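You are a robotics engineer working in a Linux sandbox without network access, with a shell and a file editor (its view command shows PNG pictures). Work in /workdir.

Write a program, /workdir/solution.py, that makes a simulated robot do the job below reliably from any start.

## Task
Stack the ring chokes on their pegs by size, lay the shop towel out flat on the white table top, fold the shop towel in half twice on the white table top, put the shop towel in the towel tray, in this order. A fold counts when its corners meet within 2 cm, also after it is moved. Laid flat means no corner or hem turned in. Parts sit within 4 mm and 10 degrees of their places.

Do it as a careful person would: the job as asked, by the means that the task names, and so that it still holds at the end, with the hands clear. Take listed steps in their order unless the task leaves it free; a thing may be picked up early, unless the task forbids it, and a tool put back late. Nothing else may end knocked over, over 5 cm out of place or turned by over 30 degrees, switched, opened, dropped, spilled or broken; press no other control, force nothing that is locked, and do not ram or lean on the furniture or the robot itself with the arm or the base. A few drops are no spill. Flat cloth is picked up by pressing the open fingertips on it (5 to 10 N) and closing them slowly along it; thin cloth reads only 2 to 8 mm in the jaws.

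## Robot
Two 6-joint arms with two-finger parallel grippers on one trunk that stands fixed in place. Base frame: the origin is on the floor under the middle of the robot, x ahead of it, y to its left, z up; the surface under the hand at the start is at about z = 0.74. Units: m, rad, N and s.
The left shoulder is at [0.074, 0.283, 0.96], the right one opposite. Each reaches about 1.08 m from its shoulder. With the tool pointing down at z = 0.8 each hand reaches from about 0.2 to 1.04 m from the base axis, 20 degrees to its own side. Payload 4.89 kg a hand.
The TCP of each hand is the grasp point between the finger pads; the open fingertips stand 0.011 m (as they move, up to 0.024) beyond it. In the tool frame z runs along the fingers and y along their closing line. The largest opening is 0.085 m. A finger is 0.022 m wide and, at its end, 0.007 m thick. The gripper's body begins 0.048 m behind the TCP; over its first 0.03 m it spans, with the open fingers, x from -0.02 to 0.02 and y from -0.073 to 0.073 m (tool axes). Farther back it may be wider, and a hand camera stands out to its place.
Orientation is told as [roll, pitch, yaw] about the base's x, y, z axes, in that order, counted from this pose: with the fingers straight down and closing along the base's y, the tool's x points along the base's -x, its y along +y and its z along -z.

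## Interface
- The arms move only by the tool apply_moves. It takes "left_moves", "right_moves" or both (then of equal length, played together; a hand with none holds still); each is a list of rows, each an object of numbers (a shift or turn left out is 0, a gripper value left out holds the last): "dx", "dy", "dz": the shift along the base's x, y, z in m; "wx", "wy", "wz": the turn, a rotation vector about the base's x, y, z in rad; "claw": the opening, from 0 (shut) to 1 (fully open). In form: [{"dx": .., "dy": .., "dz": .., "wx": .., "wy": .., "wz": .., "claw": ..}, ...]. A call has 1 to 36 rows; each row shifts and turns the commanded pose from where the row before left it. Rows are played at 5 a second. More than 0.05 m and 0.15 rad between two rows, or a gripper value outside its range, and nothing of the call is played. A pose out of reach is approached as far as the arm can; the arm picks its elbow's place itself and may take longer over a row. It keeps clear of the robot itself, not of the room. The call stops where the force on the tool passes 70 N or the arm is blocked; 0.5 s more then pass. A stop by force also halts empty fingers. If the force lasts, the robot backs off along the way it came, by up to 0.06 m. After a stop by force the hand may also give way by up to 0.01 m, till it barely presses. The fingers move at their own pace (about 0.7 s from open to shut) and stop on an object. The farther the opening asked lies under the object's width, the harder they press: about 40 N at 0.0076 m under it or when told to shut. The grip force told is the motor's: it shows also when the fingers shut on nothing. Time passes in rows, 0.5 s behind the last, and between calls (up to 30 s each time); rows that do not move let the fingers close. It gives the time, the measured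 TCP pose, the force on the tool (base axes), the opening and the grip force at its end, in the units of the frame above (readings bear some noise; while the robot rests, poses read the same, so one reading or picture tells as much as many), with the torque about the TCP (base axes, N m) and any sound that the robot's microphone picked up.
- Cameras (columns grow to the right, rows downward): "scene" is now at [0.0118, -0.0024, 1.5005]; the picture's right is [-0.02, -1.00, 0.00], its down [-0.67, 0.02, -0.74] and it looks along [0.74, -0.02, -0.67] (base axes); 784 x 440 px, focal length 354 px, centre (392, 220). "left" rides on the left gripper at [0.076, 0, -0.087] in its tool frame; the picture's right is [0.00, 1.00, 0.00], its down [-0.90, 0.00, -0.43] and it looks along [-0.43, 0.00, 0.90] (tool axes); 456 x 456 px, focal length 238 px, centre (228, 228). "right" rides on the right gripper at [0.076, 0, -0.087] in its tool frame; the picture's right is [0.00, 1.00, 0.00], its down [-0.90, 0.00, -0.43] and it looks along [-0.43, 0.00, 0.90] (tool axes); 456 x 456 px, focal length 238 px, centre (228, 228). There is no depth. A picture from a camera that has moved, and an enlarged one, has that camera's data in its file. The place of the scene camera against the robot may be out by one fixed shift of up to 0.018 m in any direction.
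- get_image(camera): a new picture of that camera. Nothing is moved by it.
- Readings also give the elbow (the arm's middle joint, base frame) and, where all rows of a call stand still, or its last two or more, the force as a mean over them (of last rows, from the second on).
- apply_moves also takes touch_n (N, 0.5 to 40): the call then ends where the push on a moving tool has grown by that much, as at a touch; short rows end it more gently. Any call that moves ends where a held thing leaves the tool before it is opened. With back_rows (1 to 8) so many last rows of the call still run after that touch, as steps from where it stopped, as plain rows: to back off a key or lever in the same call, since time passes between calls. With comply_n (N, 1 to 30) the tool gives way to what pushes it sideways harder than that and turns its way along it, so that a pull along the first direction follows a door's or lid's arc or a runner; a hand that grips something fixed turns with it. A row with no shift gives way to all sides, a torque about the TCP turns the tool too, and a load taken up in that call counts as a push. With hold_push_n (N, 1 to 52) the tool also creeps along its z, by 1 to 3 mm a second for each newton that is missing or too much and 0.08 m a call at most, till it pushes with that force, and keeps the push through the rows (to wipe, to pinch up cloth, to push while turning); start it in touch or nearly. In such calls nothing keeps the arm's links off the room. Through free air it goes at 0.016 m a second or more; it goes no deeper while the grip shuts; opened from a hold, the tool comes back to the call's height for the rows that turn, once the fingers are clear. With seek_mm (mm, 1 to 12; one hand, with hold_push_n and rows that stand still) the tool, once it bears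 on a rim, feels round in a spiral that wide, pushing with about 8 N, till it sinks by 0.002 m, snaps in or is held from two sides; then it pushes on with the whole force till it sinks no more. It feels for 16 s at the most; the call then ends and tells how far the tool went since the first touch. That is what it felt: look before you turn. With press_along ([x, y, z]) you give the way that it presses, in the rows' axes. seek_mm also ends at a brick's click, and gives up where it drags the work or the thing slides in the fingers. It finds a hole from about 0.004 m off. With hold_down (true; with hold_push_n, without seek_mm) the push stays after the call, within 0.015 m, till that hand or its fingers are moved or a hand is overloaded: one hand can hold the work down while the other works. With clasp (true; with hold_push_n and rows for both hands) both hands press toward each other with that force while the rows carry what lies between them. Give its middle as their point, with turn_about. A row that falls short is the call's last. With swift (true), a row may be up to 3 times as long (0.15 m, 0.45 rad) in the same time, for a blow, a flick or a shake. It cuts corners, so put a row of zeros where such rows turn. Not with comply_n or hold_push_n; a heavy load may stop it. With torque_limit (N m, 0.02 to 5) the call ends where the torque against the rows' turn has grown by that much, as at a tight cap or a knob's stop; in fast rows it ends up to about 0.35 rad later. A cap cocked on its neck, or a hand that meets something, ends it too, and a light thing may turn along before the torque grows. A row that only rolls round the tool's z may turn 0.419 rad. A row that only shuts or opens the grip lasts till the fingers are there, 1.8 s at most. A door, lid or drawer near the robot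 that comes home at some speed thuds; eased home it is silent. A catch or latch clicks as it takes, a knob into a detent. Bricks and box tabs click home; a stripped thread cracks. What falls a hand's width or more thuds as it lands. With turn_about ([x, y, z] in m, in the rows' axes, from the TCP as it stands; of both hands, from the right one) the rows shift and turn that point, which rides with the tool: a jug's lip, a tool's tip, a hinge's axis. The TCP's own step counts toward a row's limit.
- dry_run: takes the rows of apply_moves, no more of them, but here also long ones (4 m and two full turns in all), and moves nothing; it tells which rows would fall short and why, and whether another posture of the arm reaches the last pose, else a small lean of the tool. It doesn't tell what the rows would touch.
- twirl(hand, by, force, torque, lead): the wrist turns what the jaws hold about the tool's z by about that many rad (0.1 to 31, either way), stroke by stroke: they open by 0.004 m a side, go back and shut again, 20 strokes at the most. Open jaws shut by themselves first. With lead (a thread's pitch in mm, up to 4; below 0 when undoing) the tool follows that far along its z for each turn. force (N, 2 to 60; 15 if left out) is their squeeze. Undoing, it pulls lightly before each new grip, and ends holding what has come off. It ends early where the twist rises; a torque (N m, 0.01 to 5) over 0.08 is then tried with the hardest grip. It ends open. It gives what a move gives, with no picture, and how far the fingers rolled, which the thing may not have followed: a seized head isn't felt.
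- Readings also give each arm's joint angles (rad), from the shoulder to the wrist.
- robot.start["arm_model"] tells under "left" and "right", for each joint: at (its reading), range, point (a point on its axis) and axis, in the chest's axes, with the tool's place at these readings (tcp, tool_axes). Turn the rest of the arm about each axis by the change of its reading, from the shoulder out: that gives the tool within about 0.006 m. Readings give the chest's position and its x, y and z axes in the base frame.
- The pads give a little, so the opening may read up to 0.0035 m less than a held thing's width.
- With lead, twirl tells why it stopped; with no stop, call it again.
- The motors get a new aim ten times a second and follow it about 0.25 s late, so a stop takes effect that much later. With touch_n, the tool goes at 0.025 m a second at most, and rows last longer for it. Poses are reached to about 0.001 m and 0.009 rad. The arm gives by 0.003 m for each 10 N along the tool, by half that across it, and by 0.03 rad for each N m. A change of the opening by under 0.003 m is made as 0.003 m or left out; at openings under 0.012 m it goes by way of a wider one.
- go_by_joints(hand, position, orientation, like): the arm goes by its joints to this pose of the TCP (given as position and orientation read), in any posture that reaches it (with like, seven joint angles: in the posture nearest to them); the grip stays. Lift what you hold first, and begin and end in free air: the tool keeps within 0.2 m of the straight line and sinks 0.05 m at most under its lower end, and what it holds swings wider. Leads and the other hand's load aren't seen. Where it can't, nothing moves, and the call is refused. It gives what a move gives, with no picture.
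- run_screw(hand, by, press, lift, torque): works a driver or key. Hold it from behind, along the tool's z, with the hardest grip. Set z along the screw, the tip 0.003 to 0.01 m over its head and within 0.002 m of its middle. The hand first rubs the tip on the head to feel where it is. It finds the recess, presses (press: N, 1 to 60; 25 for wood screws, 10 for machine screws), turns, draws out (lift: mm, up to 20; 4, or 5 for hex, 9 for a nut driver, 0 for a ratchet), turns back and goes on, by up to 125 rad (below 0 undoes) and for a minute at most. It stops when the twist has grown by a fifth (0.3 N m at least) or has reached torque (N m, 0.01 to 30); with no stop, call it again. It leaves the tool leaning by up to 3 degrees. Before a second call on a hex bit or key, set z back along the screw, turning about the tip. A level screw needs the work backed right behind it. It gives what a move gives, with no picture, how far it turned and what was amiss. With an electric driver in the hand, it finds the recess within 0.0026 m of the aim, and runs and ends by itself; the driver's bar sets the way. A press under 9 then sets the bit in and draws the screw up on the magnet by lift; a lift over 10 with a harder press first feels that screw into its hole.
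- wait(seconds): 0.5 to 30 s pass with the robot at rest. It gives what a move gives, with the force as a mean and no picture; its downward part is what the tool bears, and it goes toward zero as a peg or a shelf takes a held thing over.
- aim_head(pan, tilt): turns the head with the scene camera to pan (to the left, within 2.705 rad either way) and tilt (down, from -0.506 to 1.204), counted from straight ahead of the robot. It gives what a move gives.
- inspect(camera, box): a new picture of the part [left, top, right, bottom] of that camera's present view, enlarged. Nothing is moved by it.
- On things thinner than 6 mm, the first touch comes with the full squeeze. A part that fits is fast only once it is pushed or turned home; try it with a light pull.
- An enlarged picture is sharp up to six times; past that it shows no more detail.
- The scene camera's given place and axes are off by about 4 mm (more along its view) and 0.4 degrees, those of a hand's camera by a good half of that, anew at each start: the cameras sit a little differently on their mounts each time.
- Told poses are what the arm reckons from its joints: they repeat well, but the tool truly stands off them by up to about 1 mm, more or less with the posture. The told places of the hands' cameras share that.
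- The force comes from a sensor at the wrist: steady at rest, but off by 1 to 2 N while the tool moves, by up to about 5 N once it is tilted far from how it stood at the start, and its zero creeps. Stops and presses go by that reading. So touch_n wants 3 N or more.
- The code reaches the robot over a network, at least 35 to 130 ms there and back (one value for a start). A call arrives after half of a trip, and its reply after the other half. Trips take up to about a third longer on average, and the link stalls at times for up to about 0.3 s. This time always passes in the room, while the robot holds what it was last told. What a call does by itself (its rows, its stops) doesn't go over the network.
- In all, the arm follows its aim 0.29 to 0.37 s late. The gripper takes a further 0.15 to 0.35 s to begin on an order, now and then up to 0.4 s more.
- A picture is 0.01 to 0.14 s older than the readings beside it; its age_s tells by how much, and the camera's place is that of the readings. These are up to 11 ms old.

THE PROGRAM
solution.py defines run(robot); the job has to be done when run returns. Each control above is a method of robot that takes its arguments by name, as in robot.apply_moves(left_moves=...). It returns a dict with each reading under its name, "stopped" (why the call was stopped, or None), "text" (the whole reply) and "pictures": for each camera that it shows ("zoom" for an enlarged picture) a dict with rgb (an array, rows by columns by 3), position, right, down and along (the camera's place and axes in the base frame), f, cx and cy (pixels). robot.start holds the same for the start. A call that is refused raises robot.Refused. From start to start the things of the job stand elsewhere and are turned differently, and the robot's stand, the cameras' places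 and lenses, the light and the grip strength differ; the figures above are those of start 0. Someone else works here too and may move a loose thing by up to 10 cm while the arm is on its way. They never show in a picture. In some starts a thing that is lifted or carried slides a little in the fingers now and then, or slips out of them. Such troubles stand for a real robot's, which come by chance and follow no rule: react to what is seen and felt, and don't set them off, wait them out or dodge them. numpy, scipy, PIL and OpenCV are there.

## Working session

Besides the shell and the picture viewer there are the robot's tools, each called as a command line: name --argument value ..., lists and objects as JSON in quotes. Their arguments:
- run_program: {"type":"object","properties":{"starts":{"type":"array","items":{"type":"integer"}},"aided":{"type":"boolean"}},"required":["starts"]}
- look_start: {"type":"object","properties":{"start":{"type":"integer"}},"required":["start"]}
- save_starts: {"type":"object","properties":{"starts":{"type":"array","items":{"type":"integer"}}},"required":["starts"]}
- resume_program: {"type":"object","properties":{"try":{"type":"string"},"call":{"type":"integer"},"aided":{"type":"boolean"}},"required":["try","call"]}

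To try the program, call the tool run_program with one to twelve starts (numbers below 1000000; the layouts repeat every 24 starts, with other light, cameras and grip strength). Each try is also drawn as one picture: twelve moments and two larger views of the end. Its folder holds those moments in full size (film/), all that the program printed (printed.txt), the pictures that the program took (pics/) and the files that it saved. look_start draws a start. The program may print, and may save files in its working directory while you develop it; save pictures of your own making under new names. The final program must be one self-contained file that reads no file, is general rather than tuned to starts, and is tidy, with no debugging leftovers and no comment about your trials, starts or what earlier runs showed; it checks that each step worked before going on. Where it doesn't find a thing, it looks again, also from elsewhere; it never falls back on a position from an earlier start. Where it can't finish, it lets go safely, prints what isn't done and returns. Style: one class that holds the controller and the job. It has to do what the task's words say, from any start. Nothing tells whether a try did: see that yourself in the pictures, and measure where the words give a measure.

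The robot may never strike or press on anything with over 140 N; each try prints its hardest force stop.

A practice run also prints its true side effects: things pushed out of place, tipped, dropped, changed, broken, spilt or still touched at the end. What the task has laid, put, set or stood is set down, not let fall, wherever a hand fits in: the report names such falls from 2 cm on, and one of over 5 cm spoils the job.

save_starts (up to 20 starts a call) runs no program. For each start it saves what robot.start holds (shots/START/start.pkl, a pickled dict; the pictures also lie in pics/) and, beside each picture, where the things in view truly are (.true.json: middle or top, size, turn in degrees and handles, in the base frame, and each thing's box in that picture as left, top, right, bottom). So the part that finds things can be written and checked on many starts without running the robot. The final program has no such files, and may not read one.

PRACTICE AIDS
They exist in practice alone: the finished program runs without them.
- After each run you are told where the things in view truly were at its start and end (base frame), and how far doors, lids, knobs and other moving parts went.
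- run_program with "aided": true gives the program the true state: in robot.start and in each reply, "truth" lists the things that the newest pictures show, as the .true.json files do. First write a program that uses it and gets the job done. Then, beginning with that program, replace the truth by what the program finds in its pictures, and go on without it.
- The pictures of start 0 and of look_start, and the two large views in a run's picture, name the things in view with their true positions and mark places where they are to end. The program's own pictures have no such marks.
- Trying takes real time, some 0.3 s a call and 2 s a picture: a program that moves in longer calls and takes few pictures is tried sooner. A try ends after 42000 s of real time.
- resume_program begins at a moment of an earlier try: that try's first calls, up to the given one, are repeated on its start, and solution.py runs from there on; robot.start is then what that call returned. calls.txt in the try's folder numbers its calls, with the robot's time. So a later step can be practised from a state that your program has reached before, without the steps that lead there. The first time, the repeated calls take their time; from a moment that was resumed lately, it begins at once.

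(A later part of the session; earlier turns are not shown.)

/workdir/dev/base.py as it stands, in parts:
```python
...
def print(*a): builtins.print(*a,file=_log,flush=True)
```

```bash
cd /workdir; for n in 20 10; do echo ==== $n; grep -n -v -E "^  (side|within)" runs/034_start$n/log.txt | sed -n '/RINGS\|edge/,$p' | cut -c1-210; done
```

```text
==== 20
51:RINGS t304 n177  400 open 0.45 maxgap 414 [[689,-19,741],[731,-250,741],[1058,-207,741],[1021,5,741]]
52:  felt 0.5896 0.5893 [-1.6  0.4  1.1]
53:  shape [ -97. -122. -116. -124.] 0.462 [8. 0. 0. 1.] 33 open 0.45 true-seen [[-10,-24,0],[-3,-4,0],[-11,8,0],[-13,-12,0]]
54:  ends [ 689.  -17.  726. -226.] open 0.45 maxgap 414 [[689,-19,741],[731,-250,741],[1058,-207,741],[1021,5,741]]
55:  press t328 n190 l:w0.0 [723,-14,742] lean0.00 r:w0.0 [761,-221,742] lean0.00 [4.9, 5.6]
56:  slid t332 n191 l:w0.0 [604,55,742] lean0.01 r:w0.0 [605,-154,742] lean0.00 None
57:  ends [ 568.   58.  560. -147.] open 0.47 maxgap 415 [[570,54,737],[581,-177,729],[906,-189,741],[911,-38,741]]
58:  take t347 n201 l:w2.7 [588,58,748] lean0.95 r:w2.0 [589,-147,747] lean0.95 open 0.47 maxgap 411 [[573,52,757],[570,-176,756],[906,-189,741],[911,-38,741]]
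59:  taut 0.3841 2.6 -0.2
60:  laid t371 n210 l:w2.5 [962,88,763] lean0.18 r:w2.0 [962,-294,762] lean0.00 open 0.87 maxgap 525 [[958,83,781],[962,-322,786],[638,-333,741],[646,37,743]]
61:  shape [  52. -108.   72. -106.] 0.933 [ 5.  3.  3. 10.] 17 open 0.93 true-seen [[8,-34,2],[2,-1,0],[3,-1,0],[6,-29,3]]
62:  press t388 n217 l:w0.0 [659,52,745] lean0.30 r:w0.0 [970,-299,743] lean0.27 [4.9, 4.9]
63:  slid t395 n218 l:w0.0 [986,63,744] lean0.30 r:w0.0 [629,-239,743] lean0.28 None
64:  shape [ -6. -37.   2. -40.] 0.935 [1. 2. 7. 7.] 16 open 0.93 true-seen [[2,1,0],[-1,0,0],[-27,-5,3],[-49,-10,2]]
65:  ends [ 599.   61.  607. -243.] open 0.93 maxgap 539 [[1005,-276,744],[609,-264,741],[602,82,741],[970,73,743]]
66:  press t407 n225 l:w0.0 [633,62,742] lean0.00 r:w0.0 [642,-243,741] lean0.00 [5.3, 4.8]
67:  slid t409 n226 l:w0.0 [606,60,742] lean0.01 r:w0.0 [606,-244,741] lean0.00 None
68:  ends [ 574.   62.  572. -240.] open 0.93 maxgap 540 [[970,-286,744],[574,-265,739],[577,84,741],[946,63,743]]
69:  take t424 n234 l:w2.0 [589,62,746] lean0.95 r:w2.0 [588,-241,746] lean0.95 open 0.93 maxgap 538 [[970,-286,744],[576,-264,754],[579,84,753],[946,63,743]]
70:  taut 0.3113 1.4 0.0
71:  laid t442 n242 l:w2.0 [1033,88,765] lean0.50 r:w2.0 [1034,-223,763] lean0.30 open 0.96 maxgap 571 [[593,-261,741],[1030,-247,777],[1027,110,776],[595,91,746]]
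72:  shape [-1.  3.  3. -3.] 1.017 [2. 3. 3. 2.] 14 open 1.0 true-seen [[-2,0,5],[1,-1,0],[-2,1,4],[1,1,0]]
73:  forced 1
74:  ends [ 597.   71.  589. -240.] open 1.0 maxgap 589 [[594,-261,741],[1053,-249,745],[1056,105,741],[596,91,746]]
75:  press t458 n250 l:w0.0 [633,69,741] lean0.00 r:w0.0 [624,-241,741] lean0.01 [5.0, 4.6]
76:  slid t460 n251 l:w0.0 [605,71,742] lean0.00 r:w0.0 [605,-239,741] lean0.01 None
77:  ends [ 569.   69.  572. -234.] open 1.0 maxgap 589 [[577,-260,737],[1036,-236,745],[1028,119,741],[568,91,744]]
78:  take t475 n259 l:w2.0 [588,69,747] lean0.95 r:w2.0 [588,-234,747] lean0.95 open 1.0 maxgap 588 [[578,-260,754],[1036,-236,745],[1028,119,741],[572,89,758]]
79:  taut 0.3117 1.4 -0.1
80:  laid t493 n267 l:w2.0 [1034,88,764] lean0.51 r:w2.0 [1034,-224,763] lean0.30 open 0.96 maxgap 575 [[1030,-252,771],[597,-213,741],[610,141,741],[1025,108,783]]
81:  shape [ 1. -0. -0.  0.] 1.015 [2. 2. 3. 1.] 14 open 1.0 true-seen [[1,1,0],[0,-1,0],[2,-2,0],[2,0,0]]
82:FLAT t502 n271  1614 open 1.0 maxgap 590 [[1057,-244,741],[597,-213,741],[610,141,741],[1069,109,741]]
83:  bow 1 -8.0
84:  ends [ 605.  120.  596. -193.] open 1.0 maxgap 590 [[1057,-244,741],[597,-213,741],[610,141,741],[1069,109,741]]
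85:  press t510 n276 l:w0.0 [640,120,741] lean0.00 r:w0.0 [630,-194,741] lean0.00 [4.9, 4.4]
86:  slid t512 n277 l:w0.0 [604,89,742] lean0.00 r:w0.0 [605,-225,741] lean0.01 None
87:  ends [ 565.   87.  569. -220.] open 1.0 maxgap 586 [[1034,-258,741],[576,-244,732],[577,109,731],[1034,94,741]]
88:  take t526 n285 l:w2.0 [588,87,746] lean0.95 r:w2.0 [588,-220,747] lean0.95 open 1.0 maxgap 588 [[1033,-259,741],[575,-241,756],[574,108,756],[1033,95,741]]
89:  plan [1004.   81.  992. -230.  568.  107.  572. -240. 1031. -257. 1032.   94.    0.]
90:  over t532 n289 l:w2.0 [1004,82,767] lean0.36 r:w2.0 [991,-228,764] lean0.12 open 0.52 maxgap 363 [[1033,-259,741],[990,-249,779],[998,102,781],[1033,95,741]]
91:  folded [ 10. -10.   7.  -7.] 1.001 [7. 3. 3. 2.] 14 t541 n293  open 0.52 maxgap 362 [[1033,-259,741],[1013,-251,746],[1027,103,743],[1033,95,741]]
92:  press t550 n297 l:w0.0 [837,77,743] lean0.09 r:w0.0 [995,-221,742] lean0.15 [6.1, 5.1]
93:  slid t557 n298 l:w0.0 [930,61,742] lean0.09 r:w0.0 [639,-108,743] lean0.15 None
94:  folded [  1.  12. -10.   8.] 1.021 [9. 3. 6. 1.] 14 t562 n303  open 0.52 maxgap 362 [[604,-151,741],[610,-130,745],[965,-128,743],[957,-136,741]]
95:  ends [ 601.   59.  601. -130.] open 0.52 maxgap 362 [[604,-151,741],[610,-130,745],[965,-128,743],[957,-136,741]]
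96:  press t570 n307 l:w0.0 [638,60,742] lean0.00 r:w0.0 [639,-129,742] lean0.00 [4.9, 4.3]
97:  slid t571 n308 l:w0.0 [604,60,742] lean0.01 r:w0.0 [604,-130,742] lean0.01 None
98:  ends [ 560.   60.  564. -126.] open 0.51 maxgap 360 [[571,-151,731],[575,-130,740],[930,-123,743],[922,-131,741]]
99:  take t586 n316 l:w8.0 [588,60,747] lean0.95 r:w2.5 [588,-125,747] lean0.95 open 0.51 maxgap 356 [[570,-147,760],[574,-126,757],[925,-126,743],[918,-133,741]]
100:  draw back 0.05
101:  press t601 n323 l:w0.0 [902,72,743] lean0.15 r:w0.0 [897,-106,743] lean0.09 [5.6, 5.0]
102:  slid t603 n324 l:w0.0 [951,72,743] lean0.15 r:w0.0 [947,-106,743] lean0.09 None
103:  ends [ 609.   63.  611. -130.] open 0.52 maxgap 362 [[614,-151,741],[619,-130,744],[975,-125,743],[968,-133,741]]
104:  press t616 n330 l:w0.0 [645,64,742] lean0.00 r:w0.0 [647,-129,742] lean0.00 [4.6, 4.1]
105:  slid t618 n331 l:w0.0 [605,64,742] lean0.01 r:w0.0 [604,-128,742] lean0.01 None
106:  ends [ 564.   66.  564. -123.] open 0.53 maxgap 360 [[570,-145,733],[574,-124,740],[929,-126,743],[922,-133,741]]
107:  take t634 n339 l:w8.8 [588,66,746] lean0.96 r:w2.5 [588,-123,747] lean0.95 open 0.51 maxgap 353 [[571,-142,759],[574,-120,758],[924,-124,743],[917,-131,741]]
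108:  draw back 0.052
109:  press t648 n346 l:w0.0 [902,75,743] lean0.15 r:w0.0 [896,-105,743] lean0.09 [4.5, 5.1]
110:  slid t650 n347 l:w0.0 [953,74,743] lean0.15 r:w0.0 [946,-104,743] lean0.09 None
111:  ends [ 612.   69.  611. -123.] open 0.51 maxgap 362 [[613,-143,741],[619,-124,744],[974,-123,743],[968,-131,741]]
112:  press t663 n353 l:w0.0 [648,68,742] lean0.00 r:w0.0 [647,-123,742] lean0.00 [2.5, 4.2]
113:  slid t665 n354 l:w0.0 [606,69,742] lean0.00 r:w0.0 [606,-123,742] lean0.01 None
114:  ends [ 566.   71.  566. -117.] open 0.52 maxgap 361 [[572,-140,734],[577,-120,742],[932,-119,743],[926,-126,741]]
115:  take t681 n362 l:w8.5 [588,70,746] lean0.95 r:w2.5 [588,-117,747] lean0.95 open 0.51 maxgap 357 [[572,-137,759],[576,-116,756],[928,-116,743],[922,-123,741]]
116:  draw back 0.047
117:  press t696 n369 l:w0.0 [904,82,743] lean0.13 r:w0.0 [900,-96,742] lean0.09 [4.7, 4.7]
118:  slid t698 n370 l:w0.0 [950,83,743] lean0.11 r:w0.0 [947,-97,743] lean0.09 None
119:  ends [ 608.   71.  611. -119.] open 0.52 maxgap 363 [[613,-140,741],[619,-121,744],[975,-115,743],[968,-123,741]]
120:  press t711 n376 l:w0.0 [643,71,742] lean0.00 r:w0.0 [647,-118,742] lean0.00 [4.1, 4.3]
121:  slid t713 n377 l:w0.0 [608,70,742] lean0.01 r:w0.0 [608,-118,742] lean0.00 None
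122:  ends [ 573.   75.  568. -115.] open 0.52 maxgap 361 [[573,-136,735],[578,-117,743],[934,-120,743],[927,-128,741]]
123:  take t728 n385 l:w8.0 [588,75,746] lean0.95 r:w2.5 [588,-115,747] lean0.95 open 0.52 maxgap 357 [[573,-133,758],[577,-114,755],[930,-117,743],[923,-124,741]]
124:  draw back 0.044
125:  press t743 n392 l:w0.0 [908,82,743] lean0.13 r:w0.0 [903,-98,743] lean0.09 [4.2, 6.0]
126:  slid t745 n393 l:w0.0 [952,83,742] lean0.12 r:w0.0 [945,-98,743] lean0.09 None
127:Stopped, as the shop towel could not be taken by its hem.
128:Not done: fold it twice; put it in the towel tray.
129:END t751 n396  2745 open 0.52 maxgap 361 [[611,-133,741],[617,-114,744],[972,-116,743],[966,-123,741]]
130:{'name': 'shop towel', 'centre': [0.792, -0.011, 0.742], 'corners': [[0.975, 0.108, 0.741], [0.615, 0.094, 0.743], [0.611, -0.133, 0.741], [0.966, -0.123, 0.741]], 'top_z': 0.758, 'own_corners': [[0.611, -0
==== 10
61:RINGS t315 n183  385 open 0.45 maxgap 415 [[696,-48,741],[717,-272,741],[1051,-263,741],[1031,-48,741]]
62:  felt 0.59 0.5883 [-0.4 -0.9  0.1]
63:  shape [-106. -118. -117. -120.] 0.461 [8. 0. 1. 2.] 33 open 0.45 true-seen [[-11,-24,0],[-5,-4,0],[-12,7,0],[-15,-12,0]]
64:  ends [ 696.  -46.  719. -248.] open 0.45 maxgap 415 [[696,-48,741],[717,-272,741],[1051,-263,741],[1031,-48,741]]
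65:  press t340 n196 l:w0.0 [731,-44,742] lean0.01 r:w0.0 [755,-244,742] lean0.00 [5.1, 4.5]
66:  slid t343 n197 l:w0.0 [603,55,742] lean0.00 r:w0.0 [604,-146,742] lean0.01 None
67:  ends [ 571.   60.  557. -129.] open 0.49 maxgap 433 [[570,54,737],[587,-159,717],[891,-236,741],[907,-52,741]]
68:  take t359 n207 l:w2.3 [588,59,749] lean0.96 r:w1.6 [589,-129,747] lean0.95 open 0.49 maxgap 428 [[574,52,759],[559,-152,748],[891,-236,741],[907,-52,741]]
69:  taut 0.3728 1.7 0.5
70:  laid t383 n216 l:w2.3 [961,88,763] lean0.18 r:w1.6 [961,-285,761] lean0.00 open 0.86 maxgap 527 [[957,81,781],[965,-322,793],[636,-337,741],[648,27,743]]
71:  shape [  50. -106.   70. -105.] 0.929 [ 5.  3.  4. 11.] 20 open 0.92 true-seen [[10,-37,2],[1,0,0],[3,-2,0],[6,-28,3]]
72:  press t400 n223 l:w0.0 [658,47,745] lean0.30 r:w0.0 [969,-301,743] lean0.27 [4.2, 5.6]
73:  slid t408 n224 l:w0.0 [984,59,744] lean0.30 r:w0.0 [625,-239,743] lean0.28 None
74:  shape [ -4. -34.   3. -42.] 0.941 [1. 0. 6. 3.] 15 open 0.93 true-seen [[1,1,1],[0,-1,2],[-28,-5,3],[-53,-9,2]]
75:  ends [ 595.   61.  605. -246.] open 0.93 maxgap 541 [[1003,-278,744],[606,-267,743],[599,82,742],[962,71,743]]
76:  press t420 n231 l:w0.0 [630,63,741] lean0.00 r:w0.0 [640,-245,741] lean0.00 [4.7, 5.6]
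77:  slid t422 n232 l:w0.0 [605,62,741] lean0.01 r:w0.0 [604,-247,741] lean0.00 None
78:  ends [ 572.   63.  572. -245.] open 0.94 maxgap 542 [[967,-291,744],[570,-267,743],[576,84,741],[939,59,743]]
79:  take t436 n240 l:w2.1 [589,63,747] lean0.95 r:w2.1 [589,-245,747] lean0.95 open 0.93 maxgap 539 [[966,-291,744],[572,-264,759],[578,83,755],[939,58,743]]
80:  taut 0.3193 1.3 0.6
81:  laid t454 n248 l:w2.1 [1033,88,765] lean0.48 r:w2.1 [1033,-231,763] lean0.30 open 0.95 maxgap 572 [[608,-281,741],[1027,-248,783],[1027,109,777],[596,72,745]]
82:  shape [-1.  3.  1. -4.] 1.016 [1. 2. 1. 3.] 14 open 1.0 true-seen [[-2,-1,4],[2,-3,0],[1,0,2],[1,1,0]]
83:FLAT t464 n252  1278 open 1.0 maxgap 590 [[609,-281,741],[1069,-244,743],[1052,109,741],[596,71,745]]
84:  bow 0 6.0
85:  ends [ 597.   52.  606. -259.] open 1.0 maxgap 590 [[609,-281,741],[1069,-244,743],[1052,109,741],[596,71,745]]
86:  press t471 n257 l:w0.0 [632,53,742] lean0.00 r:w0.0 [642,-259,741] lean0.00 [4.9, 5.5]
87:  slid t473 n258 l:w0.0 [605,58,741] lean0.01 r:w0.0 [603,-254,741] lean0.00 None
88:  ends [ 569.   56.  565. -249.] open 1.0 maxgap 589 [[573,-274,732],[1032,-254,743],[1029,99,741],[569,77,743]]
89:  take t488 n266 l:w2.1 [588,57,747] lean0.95 r:w2.1 [588,-249,747] lean0.95 open 1.0 maxgap 588 [[573,-273,757],[1032,-254,743],[1027,100,741],[572,75,759]]
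90:  plan [ 993.   70. 1009. -240.  570.   76.  569. -269. 1031. -254. 1028.   98.    2.]
91:  over t494 n270 l:w1.6 [993,69,765] lean0.33 r:w1.6 [1009,-240,764] lean0.18 open 0.51 maxgap 363 [[1005,-263,783],[1032,-254,743],[1030,99,741],[986,87,785]]
92:  folded [  6. -15.   8.  -6.] 1.007 [8. 7. 6. 3.] 12 t503 n274  open 0.51 maxgap 363 [[1036,-264,741],[1032,-254,741],[1030,99,741],[1027,89,743]]
93:  press t511 n278 l:w0.0 [996,60,743] lean0.33 r:w0.0 [847,-224,742] lean0.03 [4.4, 5.4]
94:  slid t519 n279 l:w0.0 [642,53,745] lean0.34 r:w0.0 [927,-93,742] lean0.03 None
95:  folded [-5. 22. -5. 10.] 1.03 [3. 4. 2. 5.] 16 t525 n284  open 0.51 maxgap 363 [[967,91,742],[958,87,741],[604,86,741],[614,83,743]]
96:  ends [ 603.   66.  596. -119.] open 0.51 maxgap 363 [[967,91,742],[958,87,741],[604,86,741],[614,83,743]]
97:  press t532 n288 l:w0.0 [640,65,742] lean0.00 r:w0.0 [634,-120,742] lean0.00 [4.8, 4.9]
98:  slid t534 n289 l:w0.0 [604,66,742] lean0.01 r:w0.0 [604,-119,742] lean0.01 None
99:  ends [ 565.   66.  565. -117.] open 0.51 maxgap 361 [[931,103,742],[922,99,741],[570,87,733],[577,83,741]]
100:  take t550 n297 l:w2.3 [589,66,748] lean0.96 r:w2.3 [588,-117,747] lean0.95 open 0.51 maxgap 359 [[929,104,742],[919,99,741],[571,85,760],[577,80,757]]
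101:  plan [ 893.   77.  899. -110.  562.   86.  572. -137.  946. -124.  927.  101.    2.]
102:  over t554 n301 l:w2.3 [893,76,765] lean0.00 r:w2.3 [899,-110,765] lean0.00 open 0.26 maxgap 38 [[929,104,742],[920,99,741],[893,96,788],[893,91,780]]
103:  folded [  -1. -156.    2. -182.] 0.518 [3. 6. 0. 1.] 18 t564 n305  open 0.26 maxgap 12 [[929,104,742],[920,99,741],[926,98,746],[924,93,744]]
104:  folded [-1. 17.  2. -7.] 1.028 [1. 6. 1. 1.] 17 t564 n306  open 0.26 maxgap 12 [[929,104,742],[920,99,741],[926,98,746],[924,93,744]]
106:FOLDED t572 n310  1815 open 0.26 maxgap 12 [[929,104,742],[920,99,741],[926,98,746],[924,93,744]]
107:  folded [-1. 18.  3. -8.] 1.03 [1. 5. 1. 1.] 17 t572 n312  open 0.26 maxgap 12 [[929,104,742],[920,99,741],[926,98,746],[924,93,744]]
108:  press t580 n315 r:w85.3 [849,-13,730] lean0.00 [4.5]
109:  slid t594 n317 r:w86.1 [700,69,729] lean0.01 None
110:  tray [ 796. -538.  150.  130.    0.] [0.795, -0.535, 0.757] -90.0
111:  tray [ 796. -214.  150.  132.    0.] [0.795, -0.213, 0.744] -90.0
112:  ends [628. 170. 604. -16.] open 0.27 maxgap 12 [[606,-38,742],[616,-35,741],[610,-32,746],[613,-28,744]]
113:  press t626 n328 l:w0.0 [669,166,743] lean0.00 r:w0.0 [644,-21,744] lean0.00 [5.5, 4.8]
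114:  slid t628 n329 l:w0.0 [603,172,743] lean0.00 r:w0.0 [604,-16,744] lean0.01 None
115:  ends [557. 173. 560. -14.] open 0.27 maxgap 12 [[570,-38,736],[578,-33,739],[571,-32,743],[574,-27,742]]
116:  take t644 n337 l:w3.9 [589,173,747] lean0.95 r:w4.4 [588,-14,749] lean0.96 open 0.26 maxgap 11 [[570,-35,761],[578,-32,754],[571,-28,763],[573,-24,760]]
117:  hang t654 n341 l:w3.9 [911,-121,966] lean0.56 r:w3.9 [912,-310,966] lean0.30 open 0.06 maxgap 11 [[905,-331,985],[907,-328,976],[906,-325,987],[906,-320,983]]
118:  in t660 n345 l:w3.9 [738,-120,766] lean0.75 r:w3.9 [738,-309,767] lean0.75 open 0.25 maxgap 11 [[723,-330,782],[730,-327,774],[724,-324,784],[726,-319,781]]
122:  folded [-4. 15.  1.  9.] 1.116 [6. 2. 1. 7.] 5 t682 n359  open 0.26 maxgap 12 [[706,-330,746],[716,-328,745],[712,-325,750],[714,-321,748]]
123:  tray [ 796. -212.  150.  132.    0.] [0.795, -0.213, 0.744] -90.0
124:  tray [ 798. -542.  151.  129.   -7.] [0.797, -0.539, 0.757] -90.0
125:The job is done.
126:END t698 n365  2595 open 0.27 maxgap 12 [[707,-657,746],[717,-655,745],[714,-652,750],[715,-648,748]]
127:{'name': 'shop towel', 'centre': [0.796, -0.541, 0.748], 'corners': [[0.88, -0.427, 0.76], [0.707, -0.427, 0.764], [0.707, -0.657, 0.746], [0.887, -0.656, 0.756]], 'top_z': 0.769, 'own_corners': [[0.707, -0
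```

```bash
cd /workdir; for n in 20 10; do echo ==== $n; sed -n 1,61p runs/034_start$n/log.txt | cut -c1-230 | sed -n '1,/RINGS/p'; done; grep -v -E "apply_moves$|inspect$" runs/034_start10/calls.txt | head; ls runs/034_start10 runs/034_start10/pics | head -30; grep -n "DEV" dev/p_rings.py | cut -c1-220
```

```text
==== 20
variant 20 (0.6, 1)
calibrated 50 [9 7 4 7 5 5 7 6] [ -4.2 -13.6   5.8  -1.6  -0.8  -7.7   0.2   2.7   0.3  -2.3  -0.8   1.5]
survey [(2, 1.0, 'l[-0.3 -0.8  0.6] tilt 0'), (2, 0.96, 'l[-0.8  0.2  0.6] tilt 0'), (2, 0.96, 'l[-0.6 -0.2  0.6] tilt 0'), (1, 0.94, 'm[-0.4 -0.6  0.6] tilt 0'), (1, 1.0, 'm[-0.8 -0.3  0.6] tilt 0'), (1, 1.0, 'm[-0.8 -1.   0.6] t
choke 2 [ 0.856  0.019  0.762  1.571 -0.    -0.   ] 0.017 73.6
  hover [-0.1 -0.   0. ] 1.0 l[-0.7 -0.3  0.6] tilt 0
  width 0.054 21.8 [-0.   0.1 -0.3]
  thread 55.6 [ 0.9  0.  -1.4] [-0.2  0.2]
   ! 58 stopped in row 2 (left hand): the held thing left the tool; the commanded pose is now the measured one
  seek t: 97.4 stopped in row 2 (left hand): the held thing left the tool; the commanded pose is now the measured one 0.023799999999999932
  thread 23.8 [1.3 0.3 0.2] [ 0.7 -0.2]
survey [(2, 1.0, 'l[-0.5  0.1  0.6] tilt 0'), (2, 1.0, 'l[-0.2 -0.8  0.6] tilt 0'), (1, 0.92, 'm[-0.3 -0.6  0.6] tilt 0'), (1, 0.98, 'm[-1.  -0.3  0.6] tilt 0'), (1, 1.0, 'm[-0.7 -0.9  0.6] tilt 0'), (0, 1.0, 's[ 0.3 -0.2  1.1] ti
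choke 0 [ 0.855  0.104  0.765  1.571 -0.    -0.   ] 0.028 100.8
  hover [-0.5 -0.1  0. ] 1.0 s[-0.7 -0.7  1.1] tilt 0
  width 0.0333 21.9 [-0.7 -0.9  0.4]
  thread 40.9 [ 1.4  0.2 -0.6] [0.9 0.2]
  seek t: 132.7 stopped in row 2 (left hand): it sank and bears again, or is held from two sides; the commanded pose is now the measured one -0.0006008438697199248
  thread -0.6 [ 1.1 -0.8  0.7] [1.5 0.9]
choke 1 [0.822 0.281 0.764 0.873 0.    0.   ] 0.012 135.3
  hover [0.1 0.1 0. ] 1.0 m[-0.9 -0.2  0.6] tilt 0
  width 0.0445 22.1 [-0.3  0.4 -0.2]
  thread -0.0 [-0.7  0.2  1.2] [0.3 0. ]
choke 0 [ 0.807  0.374  0.765  1.571 -0.    -0.   ] 0.03 158.7
  hover [-0.1 -0.4  0. ] 1.0 s[-0.6 -0.2  1.1] tilt 0
  width 0.034 21.8 [-0.1  0.1 -0.3]
  thread -1.0 [0.3 0.2 1.1] [0.5 0.1]
choke 1 [ 0.76   0.094  0.764  1.571 -0.    -0.   ] 0.062 178.9
  hover [-0.7  0.2  0. ] 1.0 m[-1.  -0.5  0.6] tilt 0
  width 0.044 22.2 [-0.5  0.2  0.1]
  thread -0.3 [-0.7  0.2  1.4] [ 0.4 -0. ]
choke 2 [ 0.748  0.194  0.762  1.571 -0.    -0.   ] 0.064 199.1
  hover [-0.1  0.1  0. ] 1.0 l[-0.3 -0.7  0.6] tilt 0
  width 0.0535 21.8 [-0.4  0.7  0. ]
  thread 56.2 [-0.4  0.4 -1.3] [-0.  -0.2]
  seek t: 225.5 stopped in row 2 (left hand): it sank and bears again, or is held from two sides; the commanded pose is now the measured one 0.01720060291010983
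  thread 17.1 [-0.6  0.4  0.3] [ 1.4 -0.4]
choke 2 [ 0.714  0.406  0.762  1.571 -0.    -0.   ] 0.092 228.9
  hover [ 0.2 -0.   0. ] 1.0 l[-0.3  0.1  0.6] tilt 0
  width 0.0553 21.5 [ 0.3 -0.  -0.4]
  thread -0.7 [0.  0.3 0.2] [0.3 0.6]
choke 1 [ 0.663  0.281  0.764  1.571 -0.    -0.   ] 0.137 245.2
  hover [-0.   0.1  0. ] 1.0 m[-0.8 -0.8  0.6] tilt 0
  width 0.0435 22.0 [-0.2  0.  -0.5]
  thread -0.9 [0.3 0.4 0.9] [-0.2 -0. ]
choke 0 [ 0.637  0.116  0.765  1.571 -0.    -0.   ] 0.098 265.0
  hover [-0.4  0.1  0. ] 1.0 s[-0.1 -0.1  1.1] tilt 0
  width 0.0333 22.1 [-0.9 -0.9 -0.1]
  thread 13.7 [ 0.4  0.4 -0.5] [-0.1 -0.1]
  seek t: 293.5 stopped in row 2 (left hand): it sank and bears again, or is held from two sides; the commanded pose is now the measured one -0.0011989264979600511
  thread -1.2 [-0.2  0.8  0.8] [ 0.8 -0.8]
survey []
RINGS t304 n177  400 open 0.45 maxgap 414 [[689,-19,741],[731,-250,741],[1058,-207,741],[1021,5,741]]
==== 10
variant 10 (0.6, 0)
calibrated 49 [9 6 4 6 6 5 7 6] [-2.9 -8.3  0.3  1.2  0.2  2.9  0.4  0.6  3.   1.5  2.8 -0.3]
survey [(2, 1.0, 'l[-1.9 -0.4  0.7] tilt 0'), (2, 0.98, 'l[-1.1 -0.3  0.7] tilt 0'), (2, 1.0, 'l[-1.3  0.1  0.7] tilt 0'), (1, 1.0, 'm[-1.6 -0.2  0.7] tilt 0'), (1, 1.0, 'm[-1.8  0.1  0.7] tilt 0'), (1, 0.9, 'm[-0.8  0.1  0.7] til
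choke 1 [0.844 0.331 0.764 0.    0.    0.   ] 0.015 74.9
  hover [-0.4 -0.1  0. ] 1.0 m[-1.1 -0.   0.7] tilt 0
  width 0.0 28.2 [-0.4  0.1  0.8]
survey [(2, 1.0, 'l[-1.6 -0.3  0.7] tilt 0'), (2, 1.0, 'l[-1.3  0.1  0.7] tilt 0'), (2, 0.98, 'l[-1.2 -0.3  0.7] tilt 0'), (1, 1.0, 'm[-1.7 -0.2  0.7] tilt 0'), (1, 1.0, 'm[-1.   0.2  0.7] tilt 0'), (1, 1.0, 'm[-1.8  0.1  0.7] til
choke 1 [ 0.84   0.418  0.764  1.571 -0.    -0.   ] 0.013 92.6
  hover [ 0.1 -0.   0. ] 1.0 m[-0.9  0.2  0.7] tilt 0
  width 0.0424 34.1 [-0.4  0.4  0.5]
  thread 50.1 [ 0.2 -0.5 -1.3] [0.6 0.3]
  seek t: 117.4 stopped in row 2 (left hand): it sank and bears again, or is held from two sides; the commanded pose is now the measured one -0.00029999999999996696
  thread -0.3 [0.3 0.3 1. ] [1.2 0.1]
choke 1 [ 0.777  0.183  0.764  1.571 -0.    -0.   ] 0.018 120.2
  hover [ 0.5 -0.1  0. ] 1.0 m[-1.3 -0.3  0.7] tilt 0
  width 0.0437 34.0 [ 0.7 -0.7  0.5]
  thread -0.7 [ 0.2  0.1 -0.2] [0.1 0.1]
choke 0 [0.77  0.425 0.765 1.571 0.    0.   ] 0.049 140.5
  hover [0.3 0.1 0. ] 1.0 s[-1.3  0.4  1.2] tilt 0
  width 0.0328 35.1 [0.4 0.1 0.8]
  thread 42.8 [ 0.7 -0.2  0.2] [-0.   0.1]
  seek t: 163.7 stopped in row 2 (left hand): it sank and bears again, or is held from two sides; the commanded pose is now the measured one 9.999999999998899e-05
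  thread 0.1 [ 0.3 -0.2  0.2] [1.6 0.4]
choke 1 [ 0.762  0.344  0.764  1.571 -0.    -0.   ] 0.048 166.3
  hover [ 0.5 -0.2  0. ] 1.0 m[-1.3 -0.1  0.7] tilt 0
  width 0.0432 34.3 [ 0.9 -0.1  0.4]
  thread -0.8 [ 0.3 -0.1  1.1] [0.9 0.3]
choke 2 [ 0.748  0.258  0.762  1.571 -0.    -0.   ] 0.046 185.0
  hover [0.4 0.1 0. ] 1.0 l[-0.9  0.2  0.7] tilt 0
  width 0.0533 34.3 [ 0.4 -0.4 -0.3]
   ! 118 stopped in row 8 (left hand): the held thing left the tool; the commanded pose is now the measured one
  thread 22.3 [0.7 0.  0.4] [0.2 0. ]
survey [(2, 0.98, 'l[-1.3 -0.4  0.7] tilt 0'), (2, 0.98, 'l[-2.  -0.6  0.7] tilt 0'), (0, 1.0, 's[-1.3 -0.   1.2] tilt 0'), (0, 0.94, 's[-1.5 -0.2  1.2] tilt 0')]
choke 2 [ 0.736  0.073  0.762  1.571 -0.    -0.   ] 0.051 200.8
  hover [0.3 0.5 0. ] 1.0 l[-1.7 -0.1  0.7] tilt 0
  width 0.0549 34.7 [ 0.   0.4 -0.1]
   ! 128 stopped in row 8 (left hand): the held thing left the tool; the commanded pose is now the measured one
  LOST
survey [(2, 0.98, 'l[-1.1 -0.1  0.7] tilt 0'), (2, 0.92, 'l[-1.   0.5  0.7] tilt 0'), (0, 1.0, 's[-1.1 -0.   1.2] tilt 0'), (0, 0.96, 's[-1.3 -0.2  1.2] tilt 0')]
choke 2 [ 0.803  0.208  0.762  1.571 -0.    -0.   ] 0.023 215.8
  hover [ 0.  -0.1  0. ] 1.0 l[-1.   0.4  0.7] tilt 0
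  width 0.0543 34.5 [-0.3  0.2 -0.2]
  thread 17.4 [ 0.3 -0.1  0.6] [0.3 0.2]
  seek t: 239.6 stopped in row 2 (left hand): it sank and bears again, or is held from two sides; the commanded pose is now the measured one 0.017198788094985873
  thread 17.2 [-0.2 -0.5  1.1] [1.7 0.6]
choke 0 [ 0.703  0.184  0.765  1.571 -0.    -0.   ] 0.051 243.1
  hover [-0.3 -0.3  0. ] 1.0 s[-1.5 -0.5  1.2] tilt 0
  width 0.0343 35.0 [ 0.2 -0.2 -0.1]
  thread 28.0 [ 0.3  0.3 -0.4] [0.7 0.1]
  seek t: 266.6 stopped in row 2 (left hand): it sank and bears again, or is held from two sides; the commanded pose is now the measured one -0.000500000000000056
  thread -0.5 [0.5 0.1 1.4] [ 2.5 -0.1]
choke 2 [ 0.659  0.399  0.762  1.571 -0.    -0.   ] 0.167 269.0
  hover [ 0.1 -0.3  0. ] 1.0 l[-1.  -0.4  0.7] tilt 0
  width 0.0528 34.7 [-0.5 -0.7 -0.2]
  thread -0.7 [-0.4 -0.7  0.9] [ 0.4 -0.1]
choke 0 [ 0.631  0.116  0.765  1.571 -0.    -0.   ] 0.13 289.7
  hover [-0.2 -0.   0. ] 1.0 s[-1.3 -0.1  1.2] tilt 0
  width 0.0335 35.0 [ 0.1 -0.4 -0.2]
  thread -1.0 [ 0.5 -0.1  1.1] [ 0.2 -0.1]
survey []
RINGS t315 n183  385 open 0.45 maxgap 415 [[696,-48,741],[717,-272,741],[1051,-263,741],[1031,-48,741]]
2 4.0 s aim_head
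3 5.0 s wait
4 5.1 s get_image
runs/034_start10:
calls.txt
film
film.png
log.txt
pics
printed.txt
side_fold.pkl
side_fold.png
side_traynear.pkl
side_traynear.png
side_trayside.pkl
side_trayside.png
solution.py
state.pkl

runs/034_start10/pics:
000_left.json
000_left.png
000_right.json
000_right.png
000_scene.json
000_scene.png
005_scene.json
005_scene.png
006_zoom.json
006_zoom.png
011_zoom.json
011_zoom.png
014_zoom.json
100:        print("calibrated", len(sightings), np.bincount([s[0] for s in sightings]), np.round(solved[:12] * 1000, 1))  # DEV
246:        print("  hover", np.round((seen.centre - centre) * 1000, 1), round(seen.quality, 2), self.vs_truth(seen.centre))  # DEV
254:            print("  blocked", self.pose("left") - pose)  # DEV
258:        print("  width", self.opening("left"), self.now["left_grasp_force"], np.round((pose - plan.pose)[:3] * 1000, 1))  # DEV
288:                print("  seek", self.now["text"].split(chr(10))[0][:250], self.now["stopped"], self.pose("left")[2] - seat)  # DEV
292:            print("  thread", np.round((self.pose("left")[2] - seat) * 1000, 1), self.force("left"), np.round((self.pose("left") - over)[:2] * 1000, 1))  # DEV
315:            print("  LOST")  # DEV
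347:        print("free", spot)  # DEV
379:            print("survey", [(c.size, round(c.quality, 2), self.vs_truth(c.centre)) for c in chokes])  # DEV
391:                print("choke", plan.choke.size, np.round(plan.pose, 3), round(plan.room, 3), self.now["t"])  # DEV
```

```bash
cd /workdir; sed -n 114,124p runs/034_start10/calls.txt; ls runs/034_start10/pics | grep png | sed -n 22,45p | tr '\n' ' '; echo; sed -n 55,64p runs/034_start20/calls.txt; ls runs/034_start20/pics | grep png | tr '\n' ' '; cat dev/seq.py; cat dev/crop.py
```

```text
114 190.7 s apply_moves
115 192.7 s apply_moves
116 194.6 s apply_moves
117 196.5 s apply_moves
118 198.5 s apply_moves
119 199.6 s apply_moves
120 200.8 s apply_moves
121 200.8 s inspect
122 203.8 s apply_moves
123 203.9 s inspect
124 205.2 s apply_moves
049_zoom.png 052_zoom.png 054_zoom.png 057_zoom.png 059_zoom.png 071_zoom.png 073_zoom.png 091_zoom.png 107_zoom.png 124_zoom.png 138_zoom.png 148_zoom.png 150_zoom.png 158_zoom.png 161_zoom.png 178_zoom.png 190_zoom.png 204_zoom.png 215_zoom.png 218_zoom.png 220_zoom.png 221_zoom.png 226_zoom.png 227_zoom.png 
55 91.4 s apply_moves
56 92.4 s apply_moves
57 93.6 s apply_moves
58 97.4 s apply_moves
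59 98.5 s apply_moves
60 99.7 s apply_moves
61 100.8 s apply_moves
62 100.8 s inspect
63 103.5 s apply_moves
64 103.6 s inspect
000_left.png 000_right.png 000_scene.png 004_scene.png 005_zoom.png 010_zoom.png 013_zoom.png 015_zoom.png 018_zoom.png 020_zoom.png 023_zoom.png 025_zoom.png 027_zoom.png 030_zoom.png 031_zoom.png 033_zoom.png 036_zoom.png 038_zoom.png 041_zoom.png 043_zoom.png 046_zoom.png 048_zoom.png 051_zoom.png 053_zoom.png 056_zoom.png 059_zoom.png 076_zoom.png 079_zoom.png 097_zoom.png 115_zoom.png 130_zoom.png 145_zoom.png 162_zoom.png 173_zoom.png 188_zoom.png 207_zoom.png 209_zoom.png 211_zoom.png 212_zoom.png 218_zoom.png 219_zoom.png 220_zoom.png 228_zoom.png 229_zoom.png 230_zoom.png 235_zoom.png 246_zoom.png 250_zoom.png 258_zoom.png 259_zoom.png 266_zoom.png 272_zoom.png 281_zoom.png 285_zoom.png 286_zoom.png 293_zoom.png 299_zoom.png 307_zoom.png 312_zoom.png 313_zoom.png 314_zoom.png 321_zoom.png 327_zoom.png 329_zoom.png 330_zoom.png 331_zoom.png 335_zoom.png 336_zoom.png 344_zoom.png 345_zoom.png 346_zoom.png 347_zoom.png 354_zoom.png 360_zoom.png 364_zoom.png 371_zoom.png 379_zoom.png 384_zoom.png 388_zoom.png 396_zoom.png 403_zoom.png 408_zoom.png 413_zoom.png 420_zoom.png 427_zoom.png 433_zoom.png 437_zoom.png 444_zoom.png # seq.py out run start first last H ncols : grid of zoom pictures
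import sys,glob,cv2,numpy as np
out,run,s=sys.argv[1:4]; F=sorted(glob.glob(f'runs/{run}_start{s}/pics/*zoom.png'))
I=[]
for p in sys.argv[4].split(','):
    if ':' in p: a,b=p.split(':'); I+=list(range(int(a),int(b) if b else len(F)))
    else: I.append(int(p))
H=int(sys.argv[5]); n=int(sys.argv[6]); W=int(H*1.3); T=[]
for i in I:
    if i>=len(F): continue
    im=cv2.imread(F[i]); h,w=im.shape[:2]
    if w>h*1.3: c=int((w-h*1.3)/2); im=im[:,c:w-c]
    k=H/h; im=cv2.resize(im,(min(W,int(im.shape[1]*k)),H),interpolation=cv2.INTER_AREA); im=np.clip(im*1.4,0,255).astype(np.uint8)
    im=np.pad(im,((0,0),(0,W-im.shape[1]),(0,0))); cv2.putText(im,f'{s}:{i}',(4,16),0,.5,(0,255,255),1); T.append(im)
while len(T)%n: T.append(np.zeros_like(T[0]))
cv2.imwrite(out,np.vstack([np.hstack(T[i:i+n]) for i in range(0,len(T),n)]))
# crop.py out H ncols spec... ; spec = rundir:picnumber:x,y,z:half  -> crop round a world point
import sys,cv2,json,numpy as np
out,H,n=sys.argv[1],int(sys.argv[2]),int(sys.argv[3]); T=[]
for sp in sys.argv[4:]:
    r,k,p,h=sp.split(':'); f=f'runs/{r}/pics/{int(k):03d}_zoom'; J=json.load(open(f+'.json')); im=cv2.imread(f+'.png')
    P=np.array([float(v) for v in p.split(',')])-J['position']; l=np.array([P@J['right'],P@J['down'],P@J['along']])
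    c=np.array([J['cx'],J['cy']])+J['f']*l[:2]/l[2]; s=float(h)*J['f']/l[2]
    M=np.array([[H/2/s,0,H/2-c[0]*H/2/s],[0,H/2/s,H/2-c[1]*H/2/s]]); g=200/np.percentile(im,90)
    im=np.clip(cv2.warpAffine(im,M,(H,H),flags=cv2.INTER_CUBIC)*g,0,255).astype(np.uint8); cv2.putText(im,r[-2:]+':'+k,(4,16),0,.5,(255,0,0),1); T.append(im)
while len(T)%n: T.append(np.zeros_like(T[0]))
cv2.imwrite(out,np.vstack([np.hstack(T[i:i+n]) for i in range(0,len(T),n)]))
```

```bash
cd /workdir; python3 dev/crop.py dev/v.png 400 4 034_start20:330:0.8,-0.04,0.745:0.25 034_start20:336:0.9,-0.08,0.745:0.22 034_start20:347:0.78,-0.04,0.745:0.22 034_start20:354:0.76,-0.04,0.745:0.22 034_start20:354:0.59,0.05,0.745:0.05 034_start20:360:0.59,0.05,0.745:0.05 034_start20:371:0.59,0.05,0.745:0.05 034_start20:379:0.59,0.05,0.745:0.05; python3 - <<'E'
import cv2,numpy as np
T=[]
for f in ['runs/034_start10/pics/148_zoom.png','runs/034_start20/pics/076_zoom.png']:
    im=cv2.imread(f); T.append(np.clip(im*1.4,0,255).astype(np.uint8)); print(im.shape)
cv2.imwrite('dev/v2.png',np.vstack([cv2.resize(t,(1200,674)) for t in T]))
E
```

```text
(440, 784, 3)
(440, 784, 3)
```

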